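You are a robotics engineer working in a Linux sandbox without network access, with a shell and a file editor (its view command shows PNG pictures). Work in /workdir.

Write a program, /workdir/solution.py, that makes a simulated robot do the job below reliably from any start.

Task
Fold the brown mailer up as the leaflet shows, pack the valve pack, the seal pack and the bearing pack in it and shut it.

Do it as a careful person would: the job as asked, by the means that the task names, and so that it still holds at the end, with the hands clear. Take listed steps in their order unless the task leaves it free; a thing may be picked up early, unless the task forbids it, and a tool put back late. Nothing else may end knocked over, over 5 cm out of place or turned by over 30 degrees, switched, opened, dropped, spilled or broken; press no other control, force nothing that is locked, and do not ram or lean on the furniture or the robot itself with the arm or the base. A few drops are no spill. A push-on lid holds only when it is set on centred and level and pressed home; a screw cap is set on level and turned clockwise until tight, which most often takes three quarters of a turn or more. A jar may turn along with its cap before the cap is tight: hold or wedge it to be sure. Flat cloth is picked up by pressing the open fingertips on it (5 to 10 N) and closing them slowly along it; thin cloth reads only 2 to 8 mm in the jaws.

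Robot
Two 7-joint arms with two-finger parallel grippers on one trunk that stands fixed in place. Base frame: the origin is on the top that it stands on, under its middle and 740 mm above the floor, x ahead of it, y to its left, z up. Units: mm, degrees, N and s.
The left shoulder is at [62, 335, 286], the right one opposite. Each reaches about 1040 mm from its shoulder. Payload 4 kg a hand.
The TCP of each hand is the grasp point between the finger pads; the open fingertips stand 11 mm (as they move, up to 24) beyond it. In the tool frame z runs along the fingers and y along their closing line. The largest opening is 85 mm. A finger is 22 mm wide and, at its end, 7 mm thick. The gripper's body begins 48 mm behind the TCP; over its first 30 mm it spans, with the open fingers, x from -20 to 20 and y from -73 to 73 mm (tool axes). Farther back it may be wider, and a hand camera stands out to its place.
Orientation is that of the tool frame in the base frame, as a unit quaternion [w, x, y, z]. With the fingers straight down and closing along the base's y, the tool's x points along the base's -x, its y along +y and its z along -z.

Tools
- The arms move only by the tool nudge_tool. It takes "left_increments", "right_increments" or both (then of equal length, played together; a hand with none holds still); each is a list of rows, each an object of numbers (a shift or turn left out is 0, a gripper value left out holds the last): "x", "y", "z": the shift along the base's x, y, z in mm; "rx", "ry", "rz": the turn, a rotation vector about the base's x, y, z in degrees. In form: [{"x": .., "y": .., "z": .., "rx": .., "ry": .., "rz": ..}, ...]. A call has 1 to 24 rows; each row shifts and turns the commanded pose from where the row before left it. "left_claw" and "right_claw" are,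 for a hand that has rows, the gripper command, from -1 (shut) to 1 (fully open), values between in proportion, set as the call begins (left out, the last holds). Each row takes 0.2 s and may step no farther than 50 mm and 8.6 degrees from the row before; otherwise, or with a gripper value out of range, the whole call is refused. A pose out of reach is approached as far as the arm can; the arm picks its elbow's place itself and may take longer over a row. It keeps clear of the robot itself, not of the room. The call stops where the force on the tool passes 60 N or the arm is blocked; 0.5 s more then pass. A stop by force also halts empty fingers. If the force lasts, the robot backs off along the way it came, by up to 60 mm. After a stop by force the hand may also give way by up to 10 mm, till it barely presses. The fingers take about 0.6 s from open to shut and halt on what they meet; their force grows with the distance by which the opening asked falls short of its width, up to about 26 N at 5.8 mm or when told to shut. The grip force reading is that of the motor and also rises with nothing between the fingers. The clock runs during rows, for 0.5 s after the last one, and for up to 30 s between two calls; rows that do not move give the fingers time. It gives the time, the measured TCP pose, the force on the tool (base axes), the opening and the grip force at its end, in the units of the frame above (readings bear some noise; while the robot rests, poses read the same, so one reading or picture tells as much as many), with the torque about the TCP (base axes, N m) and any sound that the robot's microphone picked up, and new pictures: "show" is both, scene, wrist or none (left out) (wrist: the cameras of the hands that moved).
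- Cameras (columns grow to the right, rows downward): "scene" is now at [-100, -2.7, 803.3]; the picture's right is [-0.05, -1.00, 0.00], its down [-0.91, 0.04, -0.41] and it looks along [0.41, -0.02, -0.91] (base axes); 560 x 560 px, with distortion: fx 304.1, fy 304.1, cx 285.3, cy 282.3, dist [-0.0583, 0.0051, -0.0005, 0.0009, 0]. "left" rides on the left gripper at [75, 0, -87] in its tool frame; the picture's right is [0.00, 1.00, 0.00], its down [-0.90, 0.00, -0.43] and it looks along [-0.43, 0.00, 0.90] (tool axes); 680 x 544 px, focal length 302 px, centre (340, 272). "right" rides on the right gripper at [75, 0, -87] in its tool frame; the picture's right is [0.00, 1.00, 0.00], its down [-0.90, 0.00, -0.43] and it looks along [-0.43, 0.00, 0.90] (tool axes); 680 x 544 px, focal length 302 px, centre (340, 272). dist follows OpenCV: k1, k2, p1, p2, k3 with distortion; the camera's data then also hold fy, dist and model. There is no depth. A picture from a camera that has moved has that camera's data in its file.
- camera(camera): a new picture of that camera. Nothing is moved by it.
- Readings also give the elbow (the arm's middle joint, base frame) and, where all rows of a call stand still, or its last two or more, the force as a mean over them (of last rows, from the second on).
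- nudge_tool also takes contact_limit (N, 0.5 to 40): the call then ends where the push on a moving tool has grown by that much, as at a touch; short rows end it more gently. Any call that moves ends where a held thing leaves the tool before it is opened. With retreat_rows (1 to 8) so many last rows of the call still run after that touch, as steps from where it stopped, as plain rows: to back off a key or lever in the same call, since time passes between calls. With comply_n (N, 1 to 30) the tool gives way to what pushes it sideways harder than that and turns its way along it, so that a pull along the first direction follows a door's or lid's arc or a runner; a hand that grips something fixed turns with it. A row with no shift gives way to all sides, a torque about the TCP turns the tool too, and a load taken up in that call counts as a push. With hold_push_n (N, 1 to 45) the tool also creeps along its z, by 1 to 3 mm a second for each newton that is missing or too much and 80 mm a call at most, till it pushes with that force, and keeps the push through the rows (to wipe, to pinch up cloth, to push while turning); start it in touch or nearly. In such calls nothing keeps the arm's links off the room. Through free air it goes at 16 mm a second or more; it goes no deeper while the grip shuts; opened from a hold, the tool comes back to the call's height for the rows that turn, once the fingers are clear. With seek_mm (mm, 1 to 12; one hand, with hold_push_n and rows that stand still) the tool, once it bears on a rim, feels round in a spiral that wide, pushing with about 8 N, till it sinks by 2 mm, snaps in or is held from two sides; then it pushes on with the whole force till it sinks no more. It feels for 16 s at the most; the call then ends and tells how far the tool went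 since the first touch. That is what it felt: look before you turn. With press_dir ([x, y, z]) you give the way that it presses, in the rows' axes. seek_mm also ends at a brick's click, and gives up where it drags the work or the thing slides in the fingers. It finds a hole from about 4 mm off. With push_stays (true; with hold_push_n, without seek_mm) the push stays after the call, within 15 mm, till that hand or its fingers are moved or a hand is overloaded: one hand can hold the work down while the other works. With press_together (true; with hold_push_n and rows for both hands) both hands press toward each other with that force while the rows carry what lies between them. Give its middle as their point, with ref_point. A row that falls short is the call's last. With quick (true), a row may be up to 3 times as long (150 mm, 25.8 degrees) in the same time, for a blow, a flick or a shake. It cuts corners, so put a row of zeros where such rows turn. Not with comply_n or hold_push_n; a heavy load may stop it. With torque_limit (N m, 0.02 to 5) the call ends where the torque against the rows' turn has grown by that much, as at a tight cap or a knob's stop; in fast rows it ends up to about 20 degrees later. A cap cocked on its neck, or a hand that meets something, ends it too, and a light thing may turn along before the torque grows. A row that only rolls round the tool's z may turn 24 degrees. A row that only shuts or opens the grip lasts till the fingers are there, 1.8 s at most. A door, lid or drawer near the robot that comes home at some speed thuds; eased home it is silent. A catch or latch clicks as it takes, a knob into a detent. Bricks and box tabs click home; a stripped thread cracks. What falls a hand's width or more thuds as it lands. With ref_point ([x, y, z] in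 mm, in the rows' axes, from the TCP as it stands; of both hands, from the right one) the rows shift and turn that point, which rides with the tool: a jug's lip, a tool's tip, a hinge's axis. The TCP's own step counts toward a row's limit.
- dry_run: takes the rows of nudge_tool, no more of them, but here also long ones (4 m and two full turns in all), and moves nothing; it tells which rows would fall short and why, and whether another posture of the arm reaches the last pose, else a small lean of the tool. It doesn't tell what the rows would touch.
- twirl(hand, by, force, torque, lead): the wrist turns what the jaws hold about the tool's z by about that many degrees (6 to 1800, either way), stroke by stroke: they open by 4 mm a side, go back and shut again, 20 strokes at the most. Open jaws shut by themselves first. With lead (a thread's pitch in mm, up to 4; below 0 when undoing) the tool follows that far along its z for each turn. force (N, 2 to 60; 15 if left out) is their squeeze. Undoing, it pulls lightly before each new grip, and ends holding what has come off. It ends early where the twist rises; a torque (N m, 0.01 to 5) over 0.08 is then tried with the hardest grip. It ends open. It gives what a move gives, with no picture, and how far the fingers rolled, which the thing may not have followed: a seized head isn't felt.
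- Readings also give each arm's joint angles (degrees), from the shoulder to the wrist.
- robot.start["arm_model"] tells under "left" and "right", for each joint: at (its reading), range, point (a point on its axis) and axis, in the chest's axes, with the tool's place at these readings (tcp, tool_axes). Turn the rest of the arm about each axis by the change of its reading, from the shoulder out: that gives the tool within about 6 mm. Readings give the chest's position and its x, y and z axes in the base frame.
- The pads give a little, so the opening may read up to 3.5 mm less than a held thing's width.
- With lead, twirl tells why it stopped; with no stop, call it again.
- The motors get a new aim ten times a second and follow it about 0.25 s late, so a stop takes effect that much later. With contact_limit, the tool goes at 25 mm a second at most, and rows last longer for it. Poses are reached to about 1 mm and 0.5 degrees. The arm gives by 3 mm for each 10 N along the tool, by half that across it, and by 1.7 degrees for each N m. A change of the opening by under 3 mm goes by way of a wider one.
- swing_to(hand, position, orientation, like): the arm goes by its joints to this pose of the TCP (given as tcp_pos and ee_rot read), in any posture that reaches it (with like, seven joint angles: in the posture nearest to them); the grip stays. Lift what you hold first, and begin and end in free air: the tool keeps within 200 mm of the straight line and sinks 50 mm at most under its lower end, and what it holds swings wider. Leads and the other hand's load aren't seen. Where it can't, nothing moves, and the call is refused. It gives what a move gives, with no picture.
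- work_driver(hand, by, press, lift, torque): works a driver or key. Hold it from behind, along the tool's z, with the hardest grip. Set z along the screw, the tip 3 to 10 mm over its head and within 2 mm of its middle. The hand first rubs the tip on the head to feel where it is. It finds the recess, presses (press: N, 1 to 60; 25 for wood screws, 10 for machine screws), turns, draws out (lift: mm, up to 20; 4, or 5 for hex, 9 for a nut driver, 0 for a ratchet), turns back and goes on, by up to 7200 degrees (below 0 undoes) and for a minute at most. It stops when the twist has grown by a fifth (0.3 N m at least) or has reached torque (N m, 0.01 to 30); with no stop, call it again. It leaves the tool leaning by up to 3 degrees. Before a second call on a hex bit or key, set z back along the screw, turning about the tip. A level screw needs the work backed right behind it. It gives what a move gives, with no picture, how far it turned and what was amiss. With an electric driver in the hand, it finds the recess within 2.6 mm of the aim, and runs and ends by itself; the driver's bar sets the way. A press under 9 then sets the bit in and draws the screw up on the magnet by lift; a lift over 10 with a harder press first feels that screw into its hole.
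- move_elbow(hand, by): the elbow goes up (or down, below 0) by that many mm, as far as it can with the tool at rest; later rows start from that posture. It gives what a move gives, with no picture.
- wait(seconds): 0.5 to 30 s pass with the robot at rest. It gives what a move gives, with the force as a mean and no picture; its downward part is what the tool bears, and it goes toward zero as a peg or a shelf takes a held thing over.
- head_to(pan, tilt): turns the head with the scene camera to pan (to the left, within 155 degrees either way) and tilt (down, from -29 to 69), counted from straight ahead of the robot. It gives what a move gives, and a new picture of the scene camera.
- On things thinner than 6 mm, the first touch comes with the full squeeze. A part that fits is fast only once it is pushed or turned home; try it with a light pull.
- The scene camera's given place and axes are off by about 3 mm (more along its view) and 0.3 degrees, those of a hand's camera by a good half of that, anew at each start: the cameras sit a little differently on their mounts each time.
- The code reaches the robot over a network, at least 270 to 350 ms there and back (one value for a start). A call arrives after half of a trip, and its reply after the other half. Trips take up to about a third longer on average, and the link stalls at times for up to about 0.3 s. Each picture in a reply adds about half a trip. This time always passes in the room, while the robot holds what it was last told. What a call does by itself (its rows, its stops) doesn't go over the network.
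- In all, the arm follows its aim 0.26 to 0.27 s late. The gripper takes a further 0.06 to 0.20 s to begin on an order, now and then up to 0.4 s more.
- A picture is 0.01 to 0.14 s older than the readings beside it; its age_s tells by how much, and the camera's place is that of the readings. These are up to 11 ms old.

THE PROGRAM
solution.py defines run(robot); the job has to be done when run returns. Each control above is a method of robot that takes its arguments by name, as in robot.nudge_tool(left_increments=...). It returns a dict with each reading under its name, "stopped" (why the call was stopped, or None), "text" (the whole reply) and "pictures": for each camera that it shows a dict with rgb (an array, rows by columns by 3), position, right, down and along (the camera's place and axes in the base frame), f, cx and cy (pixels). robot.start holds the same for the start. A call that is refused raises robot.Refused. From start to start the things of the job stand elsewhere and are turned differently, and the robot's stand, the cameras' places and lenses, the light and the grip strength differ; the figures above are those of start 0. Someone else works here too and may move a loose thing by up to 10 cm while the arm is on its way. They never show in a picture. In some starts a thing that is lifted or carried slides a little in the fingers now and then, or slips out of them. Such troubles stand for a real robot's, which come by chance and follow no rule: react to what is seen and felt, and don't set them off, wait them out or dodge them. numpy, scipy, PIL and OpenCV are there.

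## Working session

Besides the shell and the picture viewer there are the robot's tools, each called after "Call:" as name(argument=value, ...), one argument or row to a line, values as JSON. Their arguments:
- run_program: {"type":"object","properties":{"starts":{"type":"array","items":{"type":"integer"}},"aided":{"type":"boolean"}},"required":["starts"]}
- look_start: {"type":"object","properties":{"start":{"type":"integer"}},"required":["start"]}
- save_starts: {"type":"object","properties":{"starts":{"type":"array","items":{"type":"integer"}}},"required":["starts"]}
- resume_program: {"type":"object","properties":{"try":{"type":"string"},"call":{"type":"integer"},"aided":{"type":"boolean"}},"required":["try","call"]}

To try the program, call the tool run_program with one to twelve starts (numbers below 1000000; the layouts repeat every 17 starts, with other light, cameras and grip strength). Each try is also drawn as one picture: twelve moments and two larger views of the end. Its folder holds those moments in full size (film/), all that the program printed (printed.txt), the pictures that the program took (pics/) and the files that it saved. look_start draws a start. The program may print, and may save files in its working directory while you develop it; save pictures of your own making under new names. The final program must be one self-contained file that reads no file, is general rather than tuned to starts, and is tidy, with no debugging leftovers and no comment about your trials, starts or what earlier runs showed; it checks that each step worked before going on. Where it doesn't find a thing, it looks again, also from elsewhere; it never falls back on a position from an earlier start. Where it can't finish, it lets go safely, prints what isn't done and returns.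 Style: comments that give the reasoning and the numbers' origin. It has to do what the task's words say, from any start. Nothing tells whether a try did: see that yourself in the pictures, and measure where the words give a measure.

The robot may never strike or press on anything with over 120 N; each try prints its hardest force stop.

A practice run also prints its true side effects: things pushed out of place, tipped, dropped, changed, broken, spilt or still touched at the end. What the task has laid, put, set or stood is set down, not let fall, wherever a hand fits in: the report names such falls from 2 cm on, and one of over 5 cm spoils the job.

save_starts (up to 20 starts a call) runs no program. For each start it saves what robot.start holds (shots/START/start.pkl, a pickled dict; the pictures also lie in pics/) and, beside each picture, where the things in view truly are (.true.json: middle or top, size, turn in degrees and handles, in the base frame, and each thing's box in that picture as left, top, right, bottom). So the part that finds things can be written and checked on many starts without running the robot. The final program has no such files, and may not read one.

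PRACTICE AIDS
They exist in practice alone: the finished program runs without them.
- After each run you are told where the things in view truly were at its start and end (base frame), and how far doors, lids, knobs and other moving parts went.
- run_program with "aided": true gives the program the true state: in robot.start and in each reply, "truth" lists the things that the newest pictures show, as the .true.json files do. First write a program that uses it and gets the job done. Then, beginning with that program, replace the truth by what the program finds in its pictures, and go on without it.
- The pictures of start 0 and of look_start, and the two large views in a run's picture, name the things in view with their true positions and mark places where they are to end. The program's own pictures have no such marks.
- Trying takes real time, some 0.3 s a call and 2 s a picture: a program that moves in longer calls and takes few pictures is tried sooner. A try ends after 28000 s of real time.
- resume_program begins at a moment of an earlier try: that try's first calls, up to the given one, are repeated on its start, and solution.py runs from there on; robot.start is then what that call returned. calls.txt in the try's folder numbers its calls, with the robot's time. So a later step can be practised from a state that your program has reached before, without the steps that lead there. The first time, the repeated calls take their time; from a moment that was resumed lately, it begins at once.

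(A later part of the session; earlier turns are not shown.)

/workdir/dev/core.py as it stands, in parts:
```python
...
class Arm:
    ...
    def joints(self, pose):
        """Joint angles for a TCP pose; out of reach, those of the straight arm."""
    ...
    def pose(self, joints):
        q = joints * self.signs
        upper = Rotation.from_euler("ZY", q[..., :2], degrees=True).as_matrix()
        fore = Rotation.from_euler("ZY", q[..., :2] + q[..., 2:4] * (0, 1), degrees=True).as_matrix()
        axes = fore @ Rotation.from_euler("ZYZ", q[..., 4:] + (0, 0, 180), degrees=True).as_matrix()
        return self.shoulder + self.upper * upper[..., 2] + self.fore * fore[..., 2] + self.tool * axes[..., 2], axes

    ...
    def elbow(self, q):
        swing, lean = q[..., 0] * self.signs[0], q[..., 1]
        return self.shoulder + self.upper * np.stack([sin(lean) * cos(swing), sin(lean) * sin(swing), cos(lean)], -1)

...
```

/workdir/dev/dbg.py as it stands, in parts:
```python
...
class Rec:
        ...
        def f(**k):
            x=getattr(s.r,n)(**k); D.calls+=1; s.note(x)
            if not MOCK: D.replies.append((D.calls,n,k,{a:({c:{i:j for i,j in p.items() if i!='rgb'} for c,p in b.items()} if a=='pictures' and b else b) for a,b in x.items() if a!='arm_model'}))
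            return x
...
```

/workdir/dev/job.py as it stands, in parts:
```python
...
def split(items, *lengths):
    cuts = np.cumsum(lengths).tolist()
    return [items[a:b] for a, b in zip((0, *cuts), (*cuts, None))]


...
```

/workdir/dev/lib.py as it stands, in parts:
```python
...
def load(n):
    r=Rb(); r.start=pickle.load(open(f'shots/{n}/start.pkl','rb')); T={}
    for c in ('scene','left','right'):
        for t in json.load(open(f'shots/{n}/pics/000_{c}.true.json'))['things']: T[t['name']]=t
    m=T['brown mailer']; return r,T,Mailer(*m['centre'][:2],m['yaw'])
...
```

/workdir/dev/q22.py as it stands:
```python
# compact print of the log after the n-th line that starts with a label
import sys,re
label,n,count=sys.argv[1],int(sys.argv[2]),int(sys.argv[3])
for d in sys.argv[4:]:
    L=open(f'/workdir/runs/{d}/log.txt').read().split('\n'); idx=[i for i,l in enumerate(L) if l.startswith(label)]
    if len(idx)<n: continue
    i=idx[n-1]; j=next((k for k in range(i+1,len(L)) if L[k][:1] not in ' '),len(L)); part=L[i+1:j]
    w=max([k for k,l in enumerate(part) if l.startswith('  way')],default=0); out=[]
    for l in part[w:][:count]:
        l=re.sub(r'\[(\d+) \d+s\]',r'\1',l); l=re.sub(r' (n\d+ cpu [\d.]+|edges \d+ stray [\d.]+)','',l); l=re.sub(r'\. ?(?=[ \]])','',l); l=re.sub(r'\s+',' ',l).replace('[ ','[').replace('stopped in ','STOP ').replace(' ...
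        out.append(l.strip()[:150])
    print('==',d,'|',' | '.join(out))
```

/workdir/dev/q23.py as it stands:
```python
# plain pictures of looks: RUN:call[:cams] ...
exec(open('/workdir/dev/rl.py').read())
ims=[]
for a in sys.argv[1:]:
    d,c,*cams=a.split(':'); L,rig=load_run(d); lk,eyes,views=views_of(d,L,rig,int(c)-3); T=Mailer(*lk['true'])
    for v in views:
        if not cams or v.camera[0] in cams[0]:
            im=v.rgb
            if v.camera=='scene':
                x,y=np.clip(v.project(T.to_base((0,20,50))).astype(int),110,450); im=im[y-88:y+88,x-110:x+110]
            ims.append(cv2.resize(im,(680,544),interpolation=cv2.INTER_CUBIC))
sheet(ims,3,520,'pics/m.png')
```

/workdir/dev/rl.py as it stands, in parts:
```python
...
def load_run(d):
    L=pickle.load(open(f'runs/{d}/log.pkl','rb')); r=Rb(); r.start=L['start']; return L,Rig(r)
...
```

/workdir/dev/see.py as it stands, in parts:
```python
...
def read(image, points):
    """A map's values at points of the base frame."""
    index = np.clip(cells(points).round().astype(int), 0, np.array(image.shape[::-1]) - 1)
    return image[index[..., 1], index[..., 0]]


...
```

View /workdir/pics/m.png

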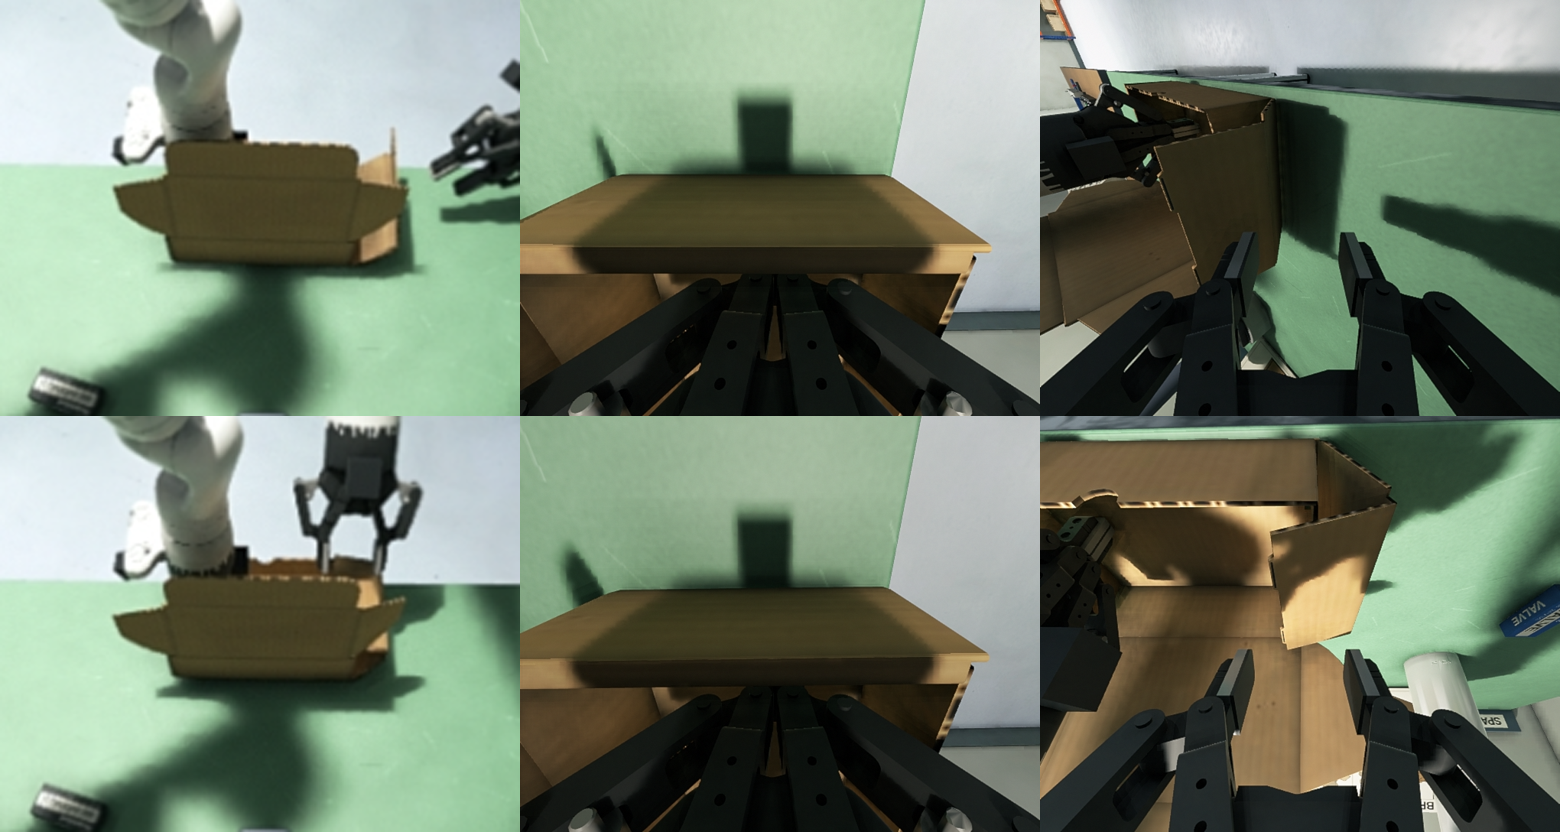

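```bash
cd /workdir; cat > dev/q24.py <<'EOF'
# true folds at the last look before the n-th action with this label got going, and after it
exec(open('/workdir/dev/rl.py').read())
import re
def short(n): return n if isinstance(n,str) else ''.join(w[0] for w in n[0].split())+'+-'[n[1]<0]
label,n=sys.argv[1],int(sys.argv[2]); names=sys.argv[3].split(',')
for d in sys.argv[4:]:
    T=open(f'runs/{d}/log.txt').read().split('\n'); idx=[i for i,l in enumerate(T) if l.startswith(label)]
    if len(idx)<n: continue
    i=idx[n-1]; j=next((k for k in range(i+1,len(T)) if T[k][:1] not in ' '),len(T)); calls=[int(re.match(r'  look\[(\d+)',l)[1])-3 for l in T[i:j] if l.startswith('  look')]
    L=pickle.load(open(f'runs/{d}/log.pkl','rb')); out=[]
    for c in calls[-2:]:
        lk=[l for l in L['looks'] if l['call']==c][0]; f={short(k):v for k,v in lk['true'][3].items() if k in lk['known']}
        out.append(' '.join(f"{k}={f[k]:.1f}" if k in f else f'{k}=?' for k in names))
    print(d[4:],' -> '.join(out))
EOF
python3 dev/q24.py 'roll -1' 1 front,back,lid,w-,fe-,be-,o-,t-,i- 052_start{2,14,7,15,13,6} 050_start3 051_start4
```

```text
start2 front=91.1 back=90.3 lid=1.1 w-=6.7 fe-=87.9 be-=? o-=44.9 t-=1.2 i-=50.0 -> front=90.9 back=85.1 lid=0.9 w-=8.4 fe-=87.8 be-=? o-=46.9 t-=53.9 i-=64.5
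start14 front=91.1 back=90.5 lid=1.2 w-=8.0 fe-=87.9 be-=? o-=46.2 t-=0.6 i-=50.6 -> front=91.1 back=87.0 lid=-0.9 w-=25.4 fe-=88.5 be-=? o-=60.3 t-=3.1 i-=99.7
start7 front=91.1 back=91.1 lid=-0.7 w-=0.3 fe-=87.9 be-=? o-=45.9 t-=0.7 i-=50.9 -> front=91.2 back=91.1 lid=-0.7 w-=0.3 fe-=89.6 be-=? o-=89.6 t-=87.1 i-=92.3
start15 front=91.1 back=90.5 lid=1.5 w-=-0.3 fe-=87.8 be-=? o-=44.9 t-=0.6 i-=51.0 -> front=91.1 back=90.6 lid=1.6 w-=-0.3 fe-=89.6 be-=? o-=89.6 t-=86.5 i-=92.9
start13 front=88.1 back=84.6 lid=0.1 w-=6.5 fe-=83.0 be-=78.3 o-=35.2 t-=0.8 i-=47.1 -> front=88.0 back=85.3 lid=0.1 w-=6.5 fe-=89.6 be-=89.5 o-=89.6 t-=93.4 i-=86.0
start6 front=90.7 back=89.7 lid=1.5 w-=0.4 fe-=87.5 be-=? o-=46.0 t-=0.4 i-=49.7 -> front=90.7 back=89.8 lid=1.6 w-=0.4 fe-=89.6 be-=? o-=89.6 t-=90.0 i-=89.4
start3 front=? back=? lid=0.1 w-=0.1 fe-=88.0 be-=86.1 o-=46.6 t-=0.1 i-=47.6
start4 front=90.2 back=84.6 lid=? w-=-0.1 fe-=86.8 be-=? o-=43.8 t-=-0.1 i-=47.8 -> front=90.2 back=85.2 lid=-0.7 w-=-0.1 fe-=89.6 be-=? o-=89.6 t-=86.9 i-=92.4
```

```bash
cd /workdir; python3 dev/q23.py 052_start7:437; sed -n 215,300p dev/core.py; python3 dev/q22.py 'shut' 1 20 052_start6; for k in 4 5; do python3 dev/q22.py 'push_lid' $k 20 052_start6; done
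```

```text
        """A pose of the mailer frame in the base frame."""
        return self.to_base(pose[0]), self.axes @ pose[1]

    def local(self, pose):
        return self.from_base(pose[0]), self.axes.T @ pose[1]

    def points(self, without=()):
        return np.vstack([self.on(n, p) for n, p in PANEL_POINTS.items() if n not in without])

    def faces(self):
        """Both faces of every panel as outlines in the base frame."""
        return [self.to_base(self.on(name, [(*corner, w) for corner in panel[3]]))
                for name, panel in PANELS.items() for w in (0, CARD)]

    def rims(self):
        """Points on all panels' rims in the base frame, with the way along the rim, the panel's normal and its number."""
        rows = []
        for k, (name, (points, along)) in enumerate(PANEL_RIMS.items()):
            axes = self.axes @ self.panel(name)[0]
            rows.append((self.to_base(self.on(name, points)), along @ axes.T, axes[:, 2] + 0 * along, np.full(len(along), k)))
        return map(np.concatenate, zip(*rows))

    def crease(self, name):
        """A crease's axis and a point on it, in the base frame."""
        _, at, axis, _ = PANELS[name]
        return self.axes @ self.panel(name)[0] @ axis, self.to_base(self.on(name, (*at, HINGE_W)))


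# ---------------------------------------------------------------- the robot

PAD_X, PAD_T = 11.0, 7.0


def reach(opening):
    """How far the fingertips stand beyond the TCP: the pads ride on a 57.5 mm link."""
    return np.sqrt(57.5 ** 2 - (opening / 2 - 5.5) ** 2) - 33.3


END = reach(0) * W


@functools.lru_cache
def hand_boxes(opening):
    """The hand as boxes (middles, half sizes) in the tool frame, measured in pictures of it."""
    y, z, out = opening / 2, reach(opening), opening / 85
    boxes = [(-20, 20, -42, 42, -104, -48), (-38, 38, -38, 38, -160, -103), (-57, -30, -20, 20, -121, -83),
             (62, 101, -22, 22, -117, -80), (35, 85, -46, 46, -175, -135), (35, 70, -8, 8, -128, -100),
             (-43, 43, -43, 43, -330, -160)]
    for x, y0, y1, z0, z1 in [(PAD_X, y, y + PAD_T, z - 37, z), (PAD_X, y, y + 13, z - 40, z - 6),
                              (14, y, y + 22, z - 44, z - 25), (15, y, y + 33, z - 58, z - 42),
                              (20, y * 0.6, 48 + 28 * out, z - 76, z - 58),
                              (20, 0, 64 + 10 * out, -78 - 15 * out, z - 76)]:
        boxes += [(-x, x, y0, y1, z0, z1), (-x, x, -y1, -y0, z0, z1)]
    boxes = np.array(boxes, float)
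    return (boxes[:, ::2] + boxes[:, 1::2]) / 2, (boxes[:, 1::2] - boxes[:, ::2]) / 2


CORNERS = np.array(list(itertools.product((-1, 1), repeat=3)), float)


def hand_corners(pose, opening, spare=0.0):
    middles, halves = hand_boxes(opening)
    corners = (middles[:, None] + (halves[:, None] + spare) * CORNERS).reshape(-1, 3)
    return corners @ np.swapaxes(pose[1], -1, -2) + pose[0][..., None, :]


def near_hand(pose, points):
    local = (points - pose[0]) @ pose[1]
    return local[(np.abs(local - (20, 0, -150)) < (105, 100, 200)).all(1)]


def boxes_gap(points, middles, halves):
    """Least distance from the points to the boxes, up to 25."""
    beyond = np.abs(points[:, None] - middles) - halves
    return (np.linalg.norm(np.maximum(beyond, 0), axis=2) + np.minimum(beyond.max(2), 0)).min(initial=25.0)


def hand_gap(pose, opening, points):
    return boxes_gap(near_hand(pose, points), *hand_boxes(opening))


def hand_and_jaws_gap(pose, opening, points):
    """The second is the gap to the room between the fingers, which they may close on."""
    near = near_hand(pose, points)
    return boxes_gap(near, *hand_boxes(opening)), boxes_gap(near, END - 36 * W, (PAD_X, opening / 2 + PAD_T, 36))

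== 052_start6 | way553 1 left lean(-0,10,+u)@[30 -10 195] hold lean(-13,-0,-u)@[-111 14 61] | look556 (406,34,470) shift 0 w-=118~9 | err 1.6 w-:118/97 t-:94/89 | 557 r[-113 14 67] F[-0.7 -0.1 0.3] w62.0 | 558 r[-112 12 63] F[-0.5 4.3 30.2] w65.9 | look561 (406,33,470) shift 0 w-=118~9 | err 1.5 w-:118/97 t-:94/89 | 562 l[29 -22 109] F[0 -4.6 4] w53.4 | 564 l[30 -29 81] F[-0.4 -5.2 1.8] w53.3 | 564 l[30 -29 81] F[-0.4 -5.2 1.8] w53.3 | 565 l[30 -55 63] F[1.6 0.6 5.5] w52.7 | 566 l[31 -53 122] F[-0.4 0 0.4] w52.3 | look569 (406,33,470) shift 0 back=88 lid=90 tuck=88~15 w-=118~9 | err 1.4 w-:118/97 lid:90/94 t-:94/89 i-:94/90
== 052_start6 | way516 35 right lean(-0,-0,+v)@[-35 75 171] hold lean(13,-0,+u)@[111 14 61] | look519 (341,47,444) shift 2 lid=18 o-=90 w-=105~9 | err 1.0 w-:105/97 tuck:44/49 lid:18/11 t-:94/90 w+:97/115 | 520 r[-35 47 170] F[0.6 1.8 0.2] w0.0 STOP row 5 (right hand): F changed by as much as was asked; the commanded pose now l | 521 r[-36 46 189] F[-0.1 0.1 -1] w0.0 | look524 (345,47,446) shift 8 lid=21 tuck=37~3 w-=116~9 | err 8.2 w-:116/97 tuck:37/50 lid:21/11 back:86/90 t-:94/90 w+:97/117
== 052_start6 | way529 35 right lean(-0,-0,+v)@[-35 102 166] hold lean(13,-0,+u)@[111 14 61] | look532 (349,49,448) shift 1 tuck=34~4 w-=119~9 | err 1.2 w-:119/97 tuck:34/50 lid:6/1 t-:94/90 i-:94/90 w+:96/116 | 534 r[-34 -37 84] F[0.7 -0.4 3.5] w0.0 | 534 r[-34 -37 84] F[0.7 -0.4 3.5] w0.0 | 535 r[-35 21 158] F[-0.4 0.3 -0.1] w0.0 | look538 (406,34,470) shift 108 lid=43 tuck=40~3 w-=120~9 | err 1.5 w-:120/97 tuck:40/50 lid:43/38 t-:95/89 i-:94/90
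```

View /workdir/pics/m.png

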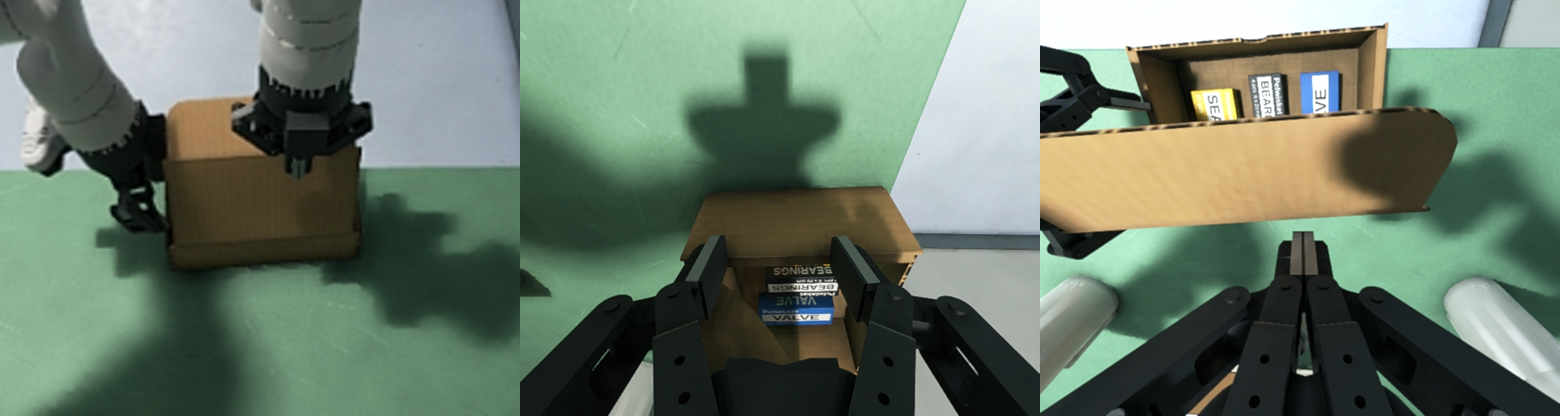

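```bash
cd /workdir
python3 dev/q22.py 'bend outer_lifting -1' 1 9 052_start5;  grep -n "blocked" runs/052_start5/log.txt | head -3 | cut -c1-250; cat runs/052_start11/log.txt | head -30 | tail -22 | cut -c1-260 | grep -v "^ *File\|^ *[~^]\|    old=\|    try"; for s in 6 13; do grep -n -B3 "passed its limit" runs/052_start$s/log.txt | grep -v '!!' | cut -c1-210; done
```

```text
== 052_start5 | 330 l[42 -9 15] F[0.1 -0.1 0.4] w0.0 | 331 r[-217 -10 76] F[0.3 -0.2 -0.7] w51.8 l[60 -9 96] F[0.4 0.3 -0.4] w0.0 STOP row 18 (right hand): the arm was blocked (upper arm on something outsi | elbow 332 right 194 -> 182 3.1s tool 0.0 | approach failed: STOP row 18 (right hand): the arm was blocked (upper arm on something outside); the commanded pose is now the measured one 7 85 [(21, | !! Slip STOP row 18 (right hand): the arm was blocked (upper arm on something outside); the commanded pose is now the measured one 332 | look335 (284,245,77) shift 1 i+=50 i-=49 | err 0.8 fe-:78/72 fe+:77/74
265:    [331 682s] r[-217.  -10.   76.] F[ 0.3 -0.2 -0.7] w51.8 l[60. -9. 96.] F[ 0.4  0.3 -0.4] w0.0 stopped in row 18 (right hand): the arm was blocked (upper arm on something outside); the commanded pose is no
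267:  approach failed: stopped in row 18 (right hand): the arm was blocked (upper arm on something outside); the commanded pose is now the measured one 7 85 [(21, 'right')]
268:  !! Slip stopped in row 18 (right hand): the arm was blocked (upper arm on something outside); the commanded pose is now the measured one [332 686s]
places [ 233. -239.   81.] [345   0  90] [390.  -0.  90.] cpu 33
carry bearing pack spare_places [17 51s]
    [18 86s] r[316. 121. 104.] F[-0.1  0.6 -0.4] w61.3 l[ 507. -140.  280.] F[ 0.1 -0.1  0.4] w85.3
    elbow [19 88s] right 148 -> 33 2.5s tool 0.2 
    [20 90s] r[319. 164.  95.] F[-0.1  0.6  0.4] w61.3
  search [23 93s] 3 bearing pack [123. 103. 162.] (75, 35, 17) true [121. 103.   9. 162.]
  grasp right (35,) lean(-0,-0,+u)@[0. 0. 5.] to [220. 332.   0.]
    [24 94s] r[321. 162.  39.] F[0.1 0.1 0.2] w61.3
    [25 96s] r[320. 163.  10.] F[-0.2  0.2  0.3] w61.3
    [26 98s] r[321. 162.   5.] F[ 0.3 -1.   0.4] w34.8
    [27 100s] r[320. 163.  90.] F[ 0.  -0.3 -0.9] w34.8
    [28 105s] r[395. 133. 162.] F[ 0.1 -0.6 -0.8] w34.8
    [29 109s] r[552. 104.  98.] F[-0.7  0.3 -0.1] w34.8 right hand out of reach, approached as far as the arm can: row 16 (row 16: the arm would m
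    [30 110s] r[552. 103.  94.] F[-0.2 -0.3 -1.1] w34.8 right hand out of reach, approached as far as the arm can: row 2 (row 2: the arm would mee
    [31 112s] r[552. 103. 181.] F[0.3 0.9 0.3] w45.1
Traceback (most recent call last):
233-  look[298 811s] (327,41,437) shift 0 edges 473 stray 0.024 n2 cpu 1.6 i+=47~3 | err 2.1 i+:47/51
234-    [299 816s] l[ 45. -11.   2.] F[ 8.7  0.6 32.7] w0.0
235-    [300 818s] r[-255.    7.    1.] F[ 0.2 -0.5  0.5] w0.1
236:    [301 819s] r[-251.    8.    1.] F[-0.1 -0.7 -0.6] w0.1 stopped in row 4 (left hand): the force on the tool passed its limit at 60 N (the readings are from after the 
225-    [280 602s] r[-87.   1.  49.] F[0.7 0.2 8. ] w39.1
226-  look[283 604s] (320,206,77) shift 2 edges 340 stray 0.029 n2 cpu 3.3 front=93 back=92 o+=36 fe-=112~4 be-=112~4 | err 0.6 fe-:112/108 be-:112/100 w-:0/7
227-    [284 611s] l[94. -8. 56.] F[ 0.2 -0.7  0.6] w45.1
228:    [285 613s] l[87. -7. 59.] F[ 0.6 -0.7  5.7] w56.5 stopped in row 7 (left hand): the force on the tool passed its limit at 63 N (the readings are from after the 
--
231-    [288 618s] r[-107.    0.   45.] F[-0.2 -0.3  0.5] w59.6
232-    [289 620s] r[-117.   -1.   48.] F[-0.1 -0.1  0.6] w78.6
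233-    [290 621s] r[-117.   -1.   67.] F[ 0.7 -0.3  0. ] w79.2
--
254-    [316 676s] l[89. 12. 43.] F[-3.4  2.  48.6] w83.0
255-    [317 677s] l[91. 13. 46.] F[-6.7 -0.1 57.1] w85.9
256-    [318 679s] r[-88.   3.  22.] F[0.5 6.1 4.2] w50.6
257:    [319 680s] l[90. 14. 47.] F[-0.1  1.1  0.5] w85.9 stopped in row 2 (left hand): the force on the tool passed its limit at 66 N (the readings are from after the 
--
260-    [322 685s] r[-106.    3.   45.] F[-0.2  1.   0.3] w50.6
261-    [323 686s] r[-115.    2.   48.] F[-0.   0.2  0.3] w65.5
262-    [324 688s] r[-115.    2.   66.] F[ 0.6 -0.8 -0.4] w65.5
```

```bash
cd /workdir; sed -n 302,395p dev/core.py; cat > dev/q25.py <<'EOF'
exec(open('/workdir/dev/rl.py').read())
np.set_printoptions(precision=0,suppress=True,linewidth=220)
d,h=sys.argv[1:3]; L,rig=load_run(d); a,b=map(int,sys.argv[3:5]); arm=rig.arms[h]
for c,n,k,x in L['replies']:
    if a<=c<=b and n!='camera' and n!='head_to':
        rig.reply=x; q=arm.joints(rig.pose(h)); print(c,n[:10],rig.pose(h)[0],'q',np.array(x[h+'_joint angles']),'plan',q,'elb',np.array(x[h+'_elbow']),arm.elbow(q),(x['text'].split('\n')[0][:150] if n=='move_elbow' else ''))
EOF
python3 dev/q25.py 052_start5 right 318 337
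```

```text
def hand_overlap(pose, opening, points, way):
    """How far the hand has to go along a way to be clear of the points that are in it or just ahead."""
    middles, halves = hand_boxes(opening)
    way = -way @ pose[1] + 1e-9
    offset = middles - near_hand(pose, points)[:, None]
    enter = ((offset - halves * np.sign(way)) / way).max(2)
    leave = ((offset + halves * np.sign(way)) / way).min(2)
    return leave[enter < np.minimum(leave, 20)].max(initial=0.0)


class Arm:
    """One arm as a shoulder, elbow and wrist with the elbow kept up; good to a few degrees.

    Its methods take one pose or arrays of them."""

    def __init__(self, start, hand):
        model = start["arm_model"][hand]
        chest, origin = np.array(start["chest axes"]).T, np.array(start["chest position"])
        point = np.array(model["point"]) @ chest.T + origin
        self.shoulder = np.array([*point[0, :2], point[1, 2]])
        self.upper = np.linalg.norm(point[3] - point[1])
        self.fore = np.linalg.norm(point[5] - point[3])
        self.tool = np.linalg.norm(np.array(model["tcp"]) - model["point"][5])
        self.limits = np.array(model["range"], float)
        # The two arms are mirror images, so their roll joints count opposite ways.
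        sense = np.sign(model["axis"][0][2])
        self.signs = np.array([sense, 1, -sense, 1, -sense, 1, -sense])

    def joints(self, pose):
        """Joint angles for a TCP pose; out of reach, those of the straight arm."""
        place, axes = pose
        way = place - self.tool * axes[..., 2] - self.shoulder
        far = np.linalg.norm(way, axis=-1)
        bend = np.arccos(np.clip((far ** 2 - self.upper ** 2 - self.fore ** 2) / (2 * self.upper * self.fore), -1, 1))
        swing = np.arctan2(way[..., 1], way[..., 0])
        lean = np.arccos(way[..., 2] / far) - np.arctan2(self.fore * np.sin(bend), self.upper + self.fore * np.cos(bend))
        x, y, z = np.moveaxis(axes, -2, 0)
        s, c, sf, cf = (f(a)[..., None] for a in (swing, lean + bend) for f in (np.sin, np.cos))
        under, across, along = cf * (c * x + s * y) - sf * z, c * y - s * x, sf * (c * x + s * y) + cf * z
        return self.signs * np.degrees(np.stack(
            [swing, lean, 0 * lean, bend, np.arctan2(across[..., 2], under[..., 2]),
             np.arccos(np.clip(along[..., 2], -1, 1)), np.arctan2(-along[..., 1], along[..., 0])], -1))

    def pose(self, joints):
        q = joints * self.signs
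        upper = Rotation.from_euler("ZY", q[..., :2], degrees=True).as_matrix()
        fore = Rotation.from_euler("ZY", q[..., :2] + q[..., 2:4] * (0, 1), degrees=True).as_matrix()
        axes = fore @ Rotation.from_euler("ZYZ", q[..., 4:] + (0, 0, 180), degrees=True).as_matrix()
        return self.shoulder + self.upper * upper[..., 2] + self.fore * fore[..., 2] + self.tool * axes[..., 2], axes

    def slack(self, q):
        """Way left to the nearest joint limit or to a straight elbow or wrist, roughly in mm at the hand."""
        limits = np.minimum(q - self.limits[:, 0], self.limits[:, 1] - q) * (3, 3, 3, 5, 3, 3, 1.5)
        slack = np.minimum(limits.min(-1), np.minimum(2 * (q[..., 3] - 25), 3 * (q[..., 5] - 8)))
        # Along a path, a roll joint that jumps by half a turn has run through its end stop.
        if q.ndim > 1:
            slack[..., 1:][np.abs(np.diff(q, axis=-2)).max(-1) > 150] = -100
        return slack

    def elbow(self, q):
        swing, lean = q[..., 0] * self.signs[0], q[..., 1]
        return self.shoulder + self.upper * np.stack([sin(lean) * cos(swing), sin(lean) * sin(swing), cos(lean)], -1)

    def balls(self, pose, q, opening):
        """The whole arm as balls (x, y, z, radius), from its foot to the fingers."""
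        place, axes = pose
        chain = [self.shoulder * (1, 1, 0.1) + 0 * place, self.shoulder + 0 * place, self.elbow(q),
                 place - self.tool * axes[..., 2], place - 150 * axes[..., 2]]
        links = [a + (b - a) * k / n for a, b, n in zip(chain, chain[1:], (5, 8, 7, 5)) for k in range(n)]
        y, z = opening / 2, reach(opening)
        hand = np.array([(0, 0, -150, 42), (0, 0, -120, 42), (0, 0, -75, 32), (-44, 0, -102, 26),
                         (82, 0, -98, 28), (60, 24, -155, 30), (60, -24, -155, 30)]
                        + [(0, s * a, b, r) for s in (1, -1) for a, b, r in
                           [(48 + y / 4, -68, 24), (y + 16, z - 52, 21), (y + 6, z - 26, 14), (y + 4, z - 8, 13)]])
        middles = np.concatenate([np.stack(links, -2), hand[:, :3] @ np.swapaxes(axes, -1, -2) + place[..., None, :]], -2)
        # The links are 46 mm round; the shoulder's and elbow's housings stand out farther.
        radii = np.array([65 if k in (5, 13) else 46 for k in range(len(links))] + list(hand[:, 3]))
        return np.concatenate([middles, radii[:, None] + 0 * middles[..., :1]], -1)


def ball_gap(arms, other):
    """Gap from each of a stack of ball sets to all the other balls."""
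    other = other.reshape(-1, 4)
    apart = (cdist(arms[..., :3].reshape(-1, 3), other[:, :3]) - other[:, 3]).min(1)
    return (apart.reshape(arms.shape[:-1]) - arms[..., 3]).min(-1)


def post_gap(points):
    """Distance to the head's post: a foot 50 mm round the origin and a rod that leans back."""
    x, y, z = np.moveaxis(points, -1, 0)
    foot = np.sqrt((x - 10) ** 2 + y ** 2 + np.maximum(z - 90, 0) ** 2) - 50
    return np.minimum(foot, np.hypot(x + (z - 100) / 5, y) - 30)
320 nudge_tool [232.  -8.  34.] q [ 58.  35.  -5. 121.   7.  24.   9.] plan [ 62.  35.  -0. 122.   0.  24.  15.] elb [ 193. -127.  631.] [ 173. -118.  631.] 
321 nudge_tool [232.  -8.  34.] q [ 58.  35.  -5. 121.   7.  24.   9.] plan [ 62.  35.  -0. 122.   0.  24.  15.] elb [ 193. -127.  631.] [ 173. -118.  631.] 
322 nudge_tool [227.  -4.  24.] q [ 60.  36.  -4. 122.   7.  22.   7.] plan [ 63.  36.  -0. 122.   0.  22.  14.] elb [ 190. -115.  623.] [ 173. -109.  625.] 
323 nudge_tool [228.   2.  24.] q [ 60.  37.  -4. 120.   7.  25.   7.] plan [ 64.  37.  -0. 120.   1.  24.  12.] elb [ 190. -112.  620.] [ 172. -104.  622.] 
324 nudge_tool [228.   2.  24.] q [ 60.  37.  -4. 119.   7.  26.   7.] plan [ 64.  37.  -0. 119.   1.  26.  12.] elb [ 190. -111.  623.] [ 173. -102.  621.] 
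325 nudge_tool [246.  84.  83.] q [ 62.  36.  -6. 102.   6.  42.   6.] plan [ 66.  36.  -0. 103.   0.  42.  11.] elb [ 182. -116.  626.] [ 160. -105.  627.] 
326 nudge_tool [240.  64. 113.] q [ 60.  31.  -7. 105.   5.  44.   7.] plan [ 65.  30.  -0. 106.   0.  44.  12.] elb [ 173. -144.  646.] [ 148. -136.  649.] 
330 nudge_tool [240.  64. 113.] q [ 60.  31.  -7. 105.   5.  44.   7.] plan [ 65.  31.  -0. 105.   0.  44.  12.] elb [ 169. -147.  645.] [ 149. -135.  648.] 
331 nudge_tool [248.  20.  93.] q [  0.  44. -54. 134. -81.  -3.  34.] plan [ 38.  30.  -0. 135. -91.  31.  42.] elb [ 350. -337.  593.] [ 224. -201.  651.] 
332 move_elbow [248.  20.  93.] q [  1.  43. -52. 134. -79.  -2.  32.] plan [ 38.  30.  -0. 135. -91.  31.  42.] elb [ 340. -331.  598.] [ 224. -201.  651.] time_s: 685.6
336 nudge_tool [248.  20.  92.] q [  0.  44. -54. 134. -78.  -4.  32.] plan [ 38.  30.  -0. 135. -92.  31.  42.] elb [ 347. -335.  594.] [ 224. -201.  651.] 
337 move_elbow [249.  20.  92.] q [  2.  42. -52. 134. -66.  -2.  20.] plan [ 38.  30.  -0. 135. -92.  31.  42.] elb [ 342. -329.  600.] [ 225. -201.  651.] time_s: 694.4
```

```bash
cd /workdir; cat > dev/q26.py <<'EOF'
# when did a named thing move
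import pickle,sys,numpy as np
for d in sys.argv[2:]:
    L=pickle.load(open(f'/workdir/runs/{d}/log.pkl','rb')); last=None; out=[]
    for c,n,k,x in L['replies']:
        for t in (x.get('truth') or []) if x.get('pictures') else []:
            if t['name']==sys.argv[1]:
                p=np.array([*t['centre'][:2],t['yaw']])
                if last is None or abs(p-last).max()>1.5: out.append(f'{lc if last is not None else 0}-{c}:{p.round()}'); last=p
                lc=c
    print(d,*out)
EOF
python3 dev/q26.py leaflet 052_start{5,6,10,13}; grep -v "^    " runs/052_start6/log.txt | sed -n 4,40p | cut -c1-190
```

```text
052_start5 0-2:[ 526.   15. -129.] 140-185:[ 528.   13. -129.]
052_start6 0-2:[572. -74. -90.] 532-536:[601. -74. -93.]
052_start10 0-2:[ 602. -231.  -93.]
052_start13 0-1:[ 591.  112. -123.] 635-669:[ 594.  110. -123.] 669-672:[ 596.  110. -123.]
places [ 129. -138.  268.] [325  40  78] [398. 168.  63.] cpu 76
carry valve pack spare_places [10 28s]
  search [14 65s] 3 valve pack [ 91. 213.  97.] (85, 40, 20) true [ 91. 211.  10.  97.]
  grasp left (40,) lean(-30,-0,-u)@[1. 0. 8.] to [348. 460.   0.]
  look[26 88s] (129,-137,268) shift 1 edges 352 stray 0.048 n2 cpu 1.1  | err 1.8
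carry seal pack spare_places [26 88s]
  search [31 104s] 3 seal pack [378.  54.  -9.] (60, 45, 17) true [377.  52.   9. 171.]
  grasp right (45,) lean(-0,-0,+u)@[0. 0. 4.] to [ 412. -372.    0.]
  !! Slip the seal pack is not in the hand [35 112s]
  search [38 114s] 3 seal pack [425.  12. 163.] (60, 45, 17) true [424.  11.   9. 162.]
  look[41 117s] (129,-138,268) shift 1 edges 287 stray 0.022 n2 cpu 1.0  | err 1.5
swing [41 117s]
  route slow 11 {'left': array([ 326., -314.,   39.]), 'right': array([  75., -136.,   41.])}
  way[45 164s] 1 left lean(-0,-18,+u)@[170. 210.  16.] hold lean(-0,-36,-v)@[  0. -40.  10.]
  look[48 166s] (129,-138,268) shift 1 edges 179 stray 0.049 n2 cpu 1.1  | err 1.5
  look[53 172s] (129,-138,268) shift 0 edges 179 stray 0.088 n6 cpu 9.7  | err 1.5
  look[59 198s] (88,-75,336) shift 144 edges 211 stray 0.016 n4 cpu 3.3  | err 1.4
carry seal pack spare_places [59 198s]
  search [65 239s] 3 seal pack [431.  66. 130.] (60, 45, 17) true [430.  64.   9. 130.]
  search [70 255s] 3 seal pack [429.  65. 130.] (60, 45, 17) true [430.  64.   9. 130.]
  grasp left (45,) lean(-0,-0,-u)@[0. 0. 4.] to [604. 428.   0.]
  look[81 278s] (88,-76,336) shift 1 edges 273 stray 0.035 n2 cpu 1.1  | err 1.3
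swing [81 278s]
  way[83 314s] 6 right lean(18,-0,+v)@[215. -81.  16.] hold lean(12,-0,+u)@[  0. 100.   6.]
  look[86 315s] (88,-76,336) shift 0 edges 236 stray 0.324 n5 cpu 8.9  | err 1.4
  look[91 329s] (88,-76,336) shift 0 edges 245 stray 0.233 n6 cpu 8.3  | err 1.5
  look[96 350s] (163,-51,395) shift 93 edges 266 stray 0.163 n6 cpu 10.0  | err 1.2
stand_back [96 350s]
  look[101 368s] (162,-51,395) shift 1 edges 335 stray 0.035 n2 cpu 1.1  | err 0.4
prise front [101 368s]
  way[105 390s] 12 right lean(15,-0,-v)@[  58. -148.   15.] hold lean(-12,-0,+v)@[70. 52.  6.]
  look[108 392s] (162,-51,395) shift 0 edges 247 stray 0.109 n5 cpu 8.6  | err 0.6
  look[113 406s] (162,-51,395) shift 0 edges 249 stray 0.034 n2 cpu 1.1  | err 0.5
  look[120 418s] (162,-50,395) shift 1 edges 322 stray 0.027 n2 cpu 1.8 front=57 | err 1.1
haul [120 418s]
  look[129 442s] (162,-51,395) shift 1 edges 305 stray 0.025 n2 cpu 1.7 front=56 | err 1.0
drag [131 448s]
```

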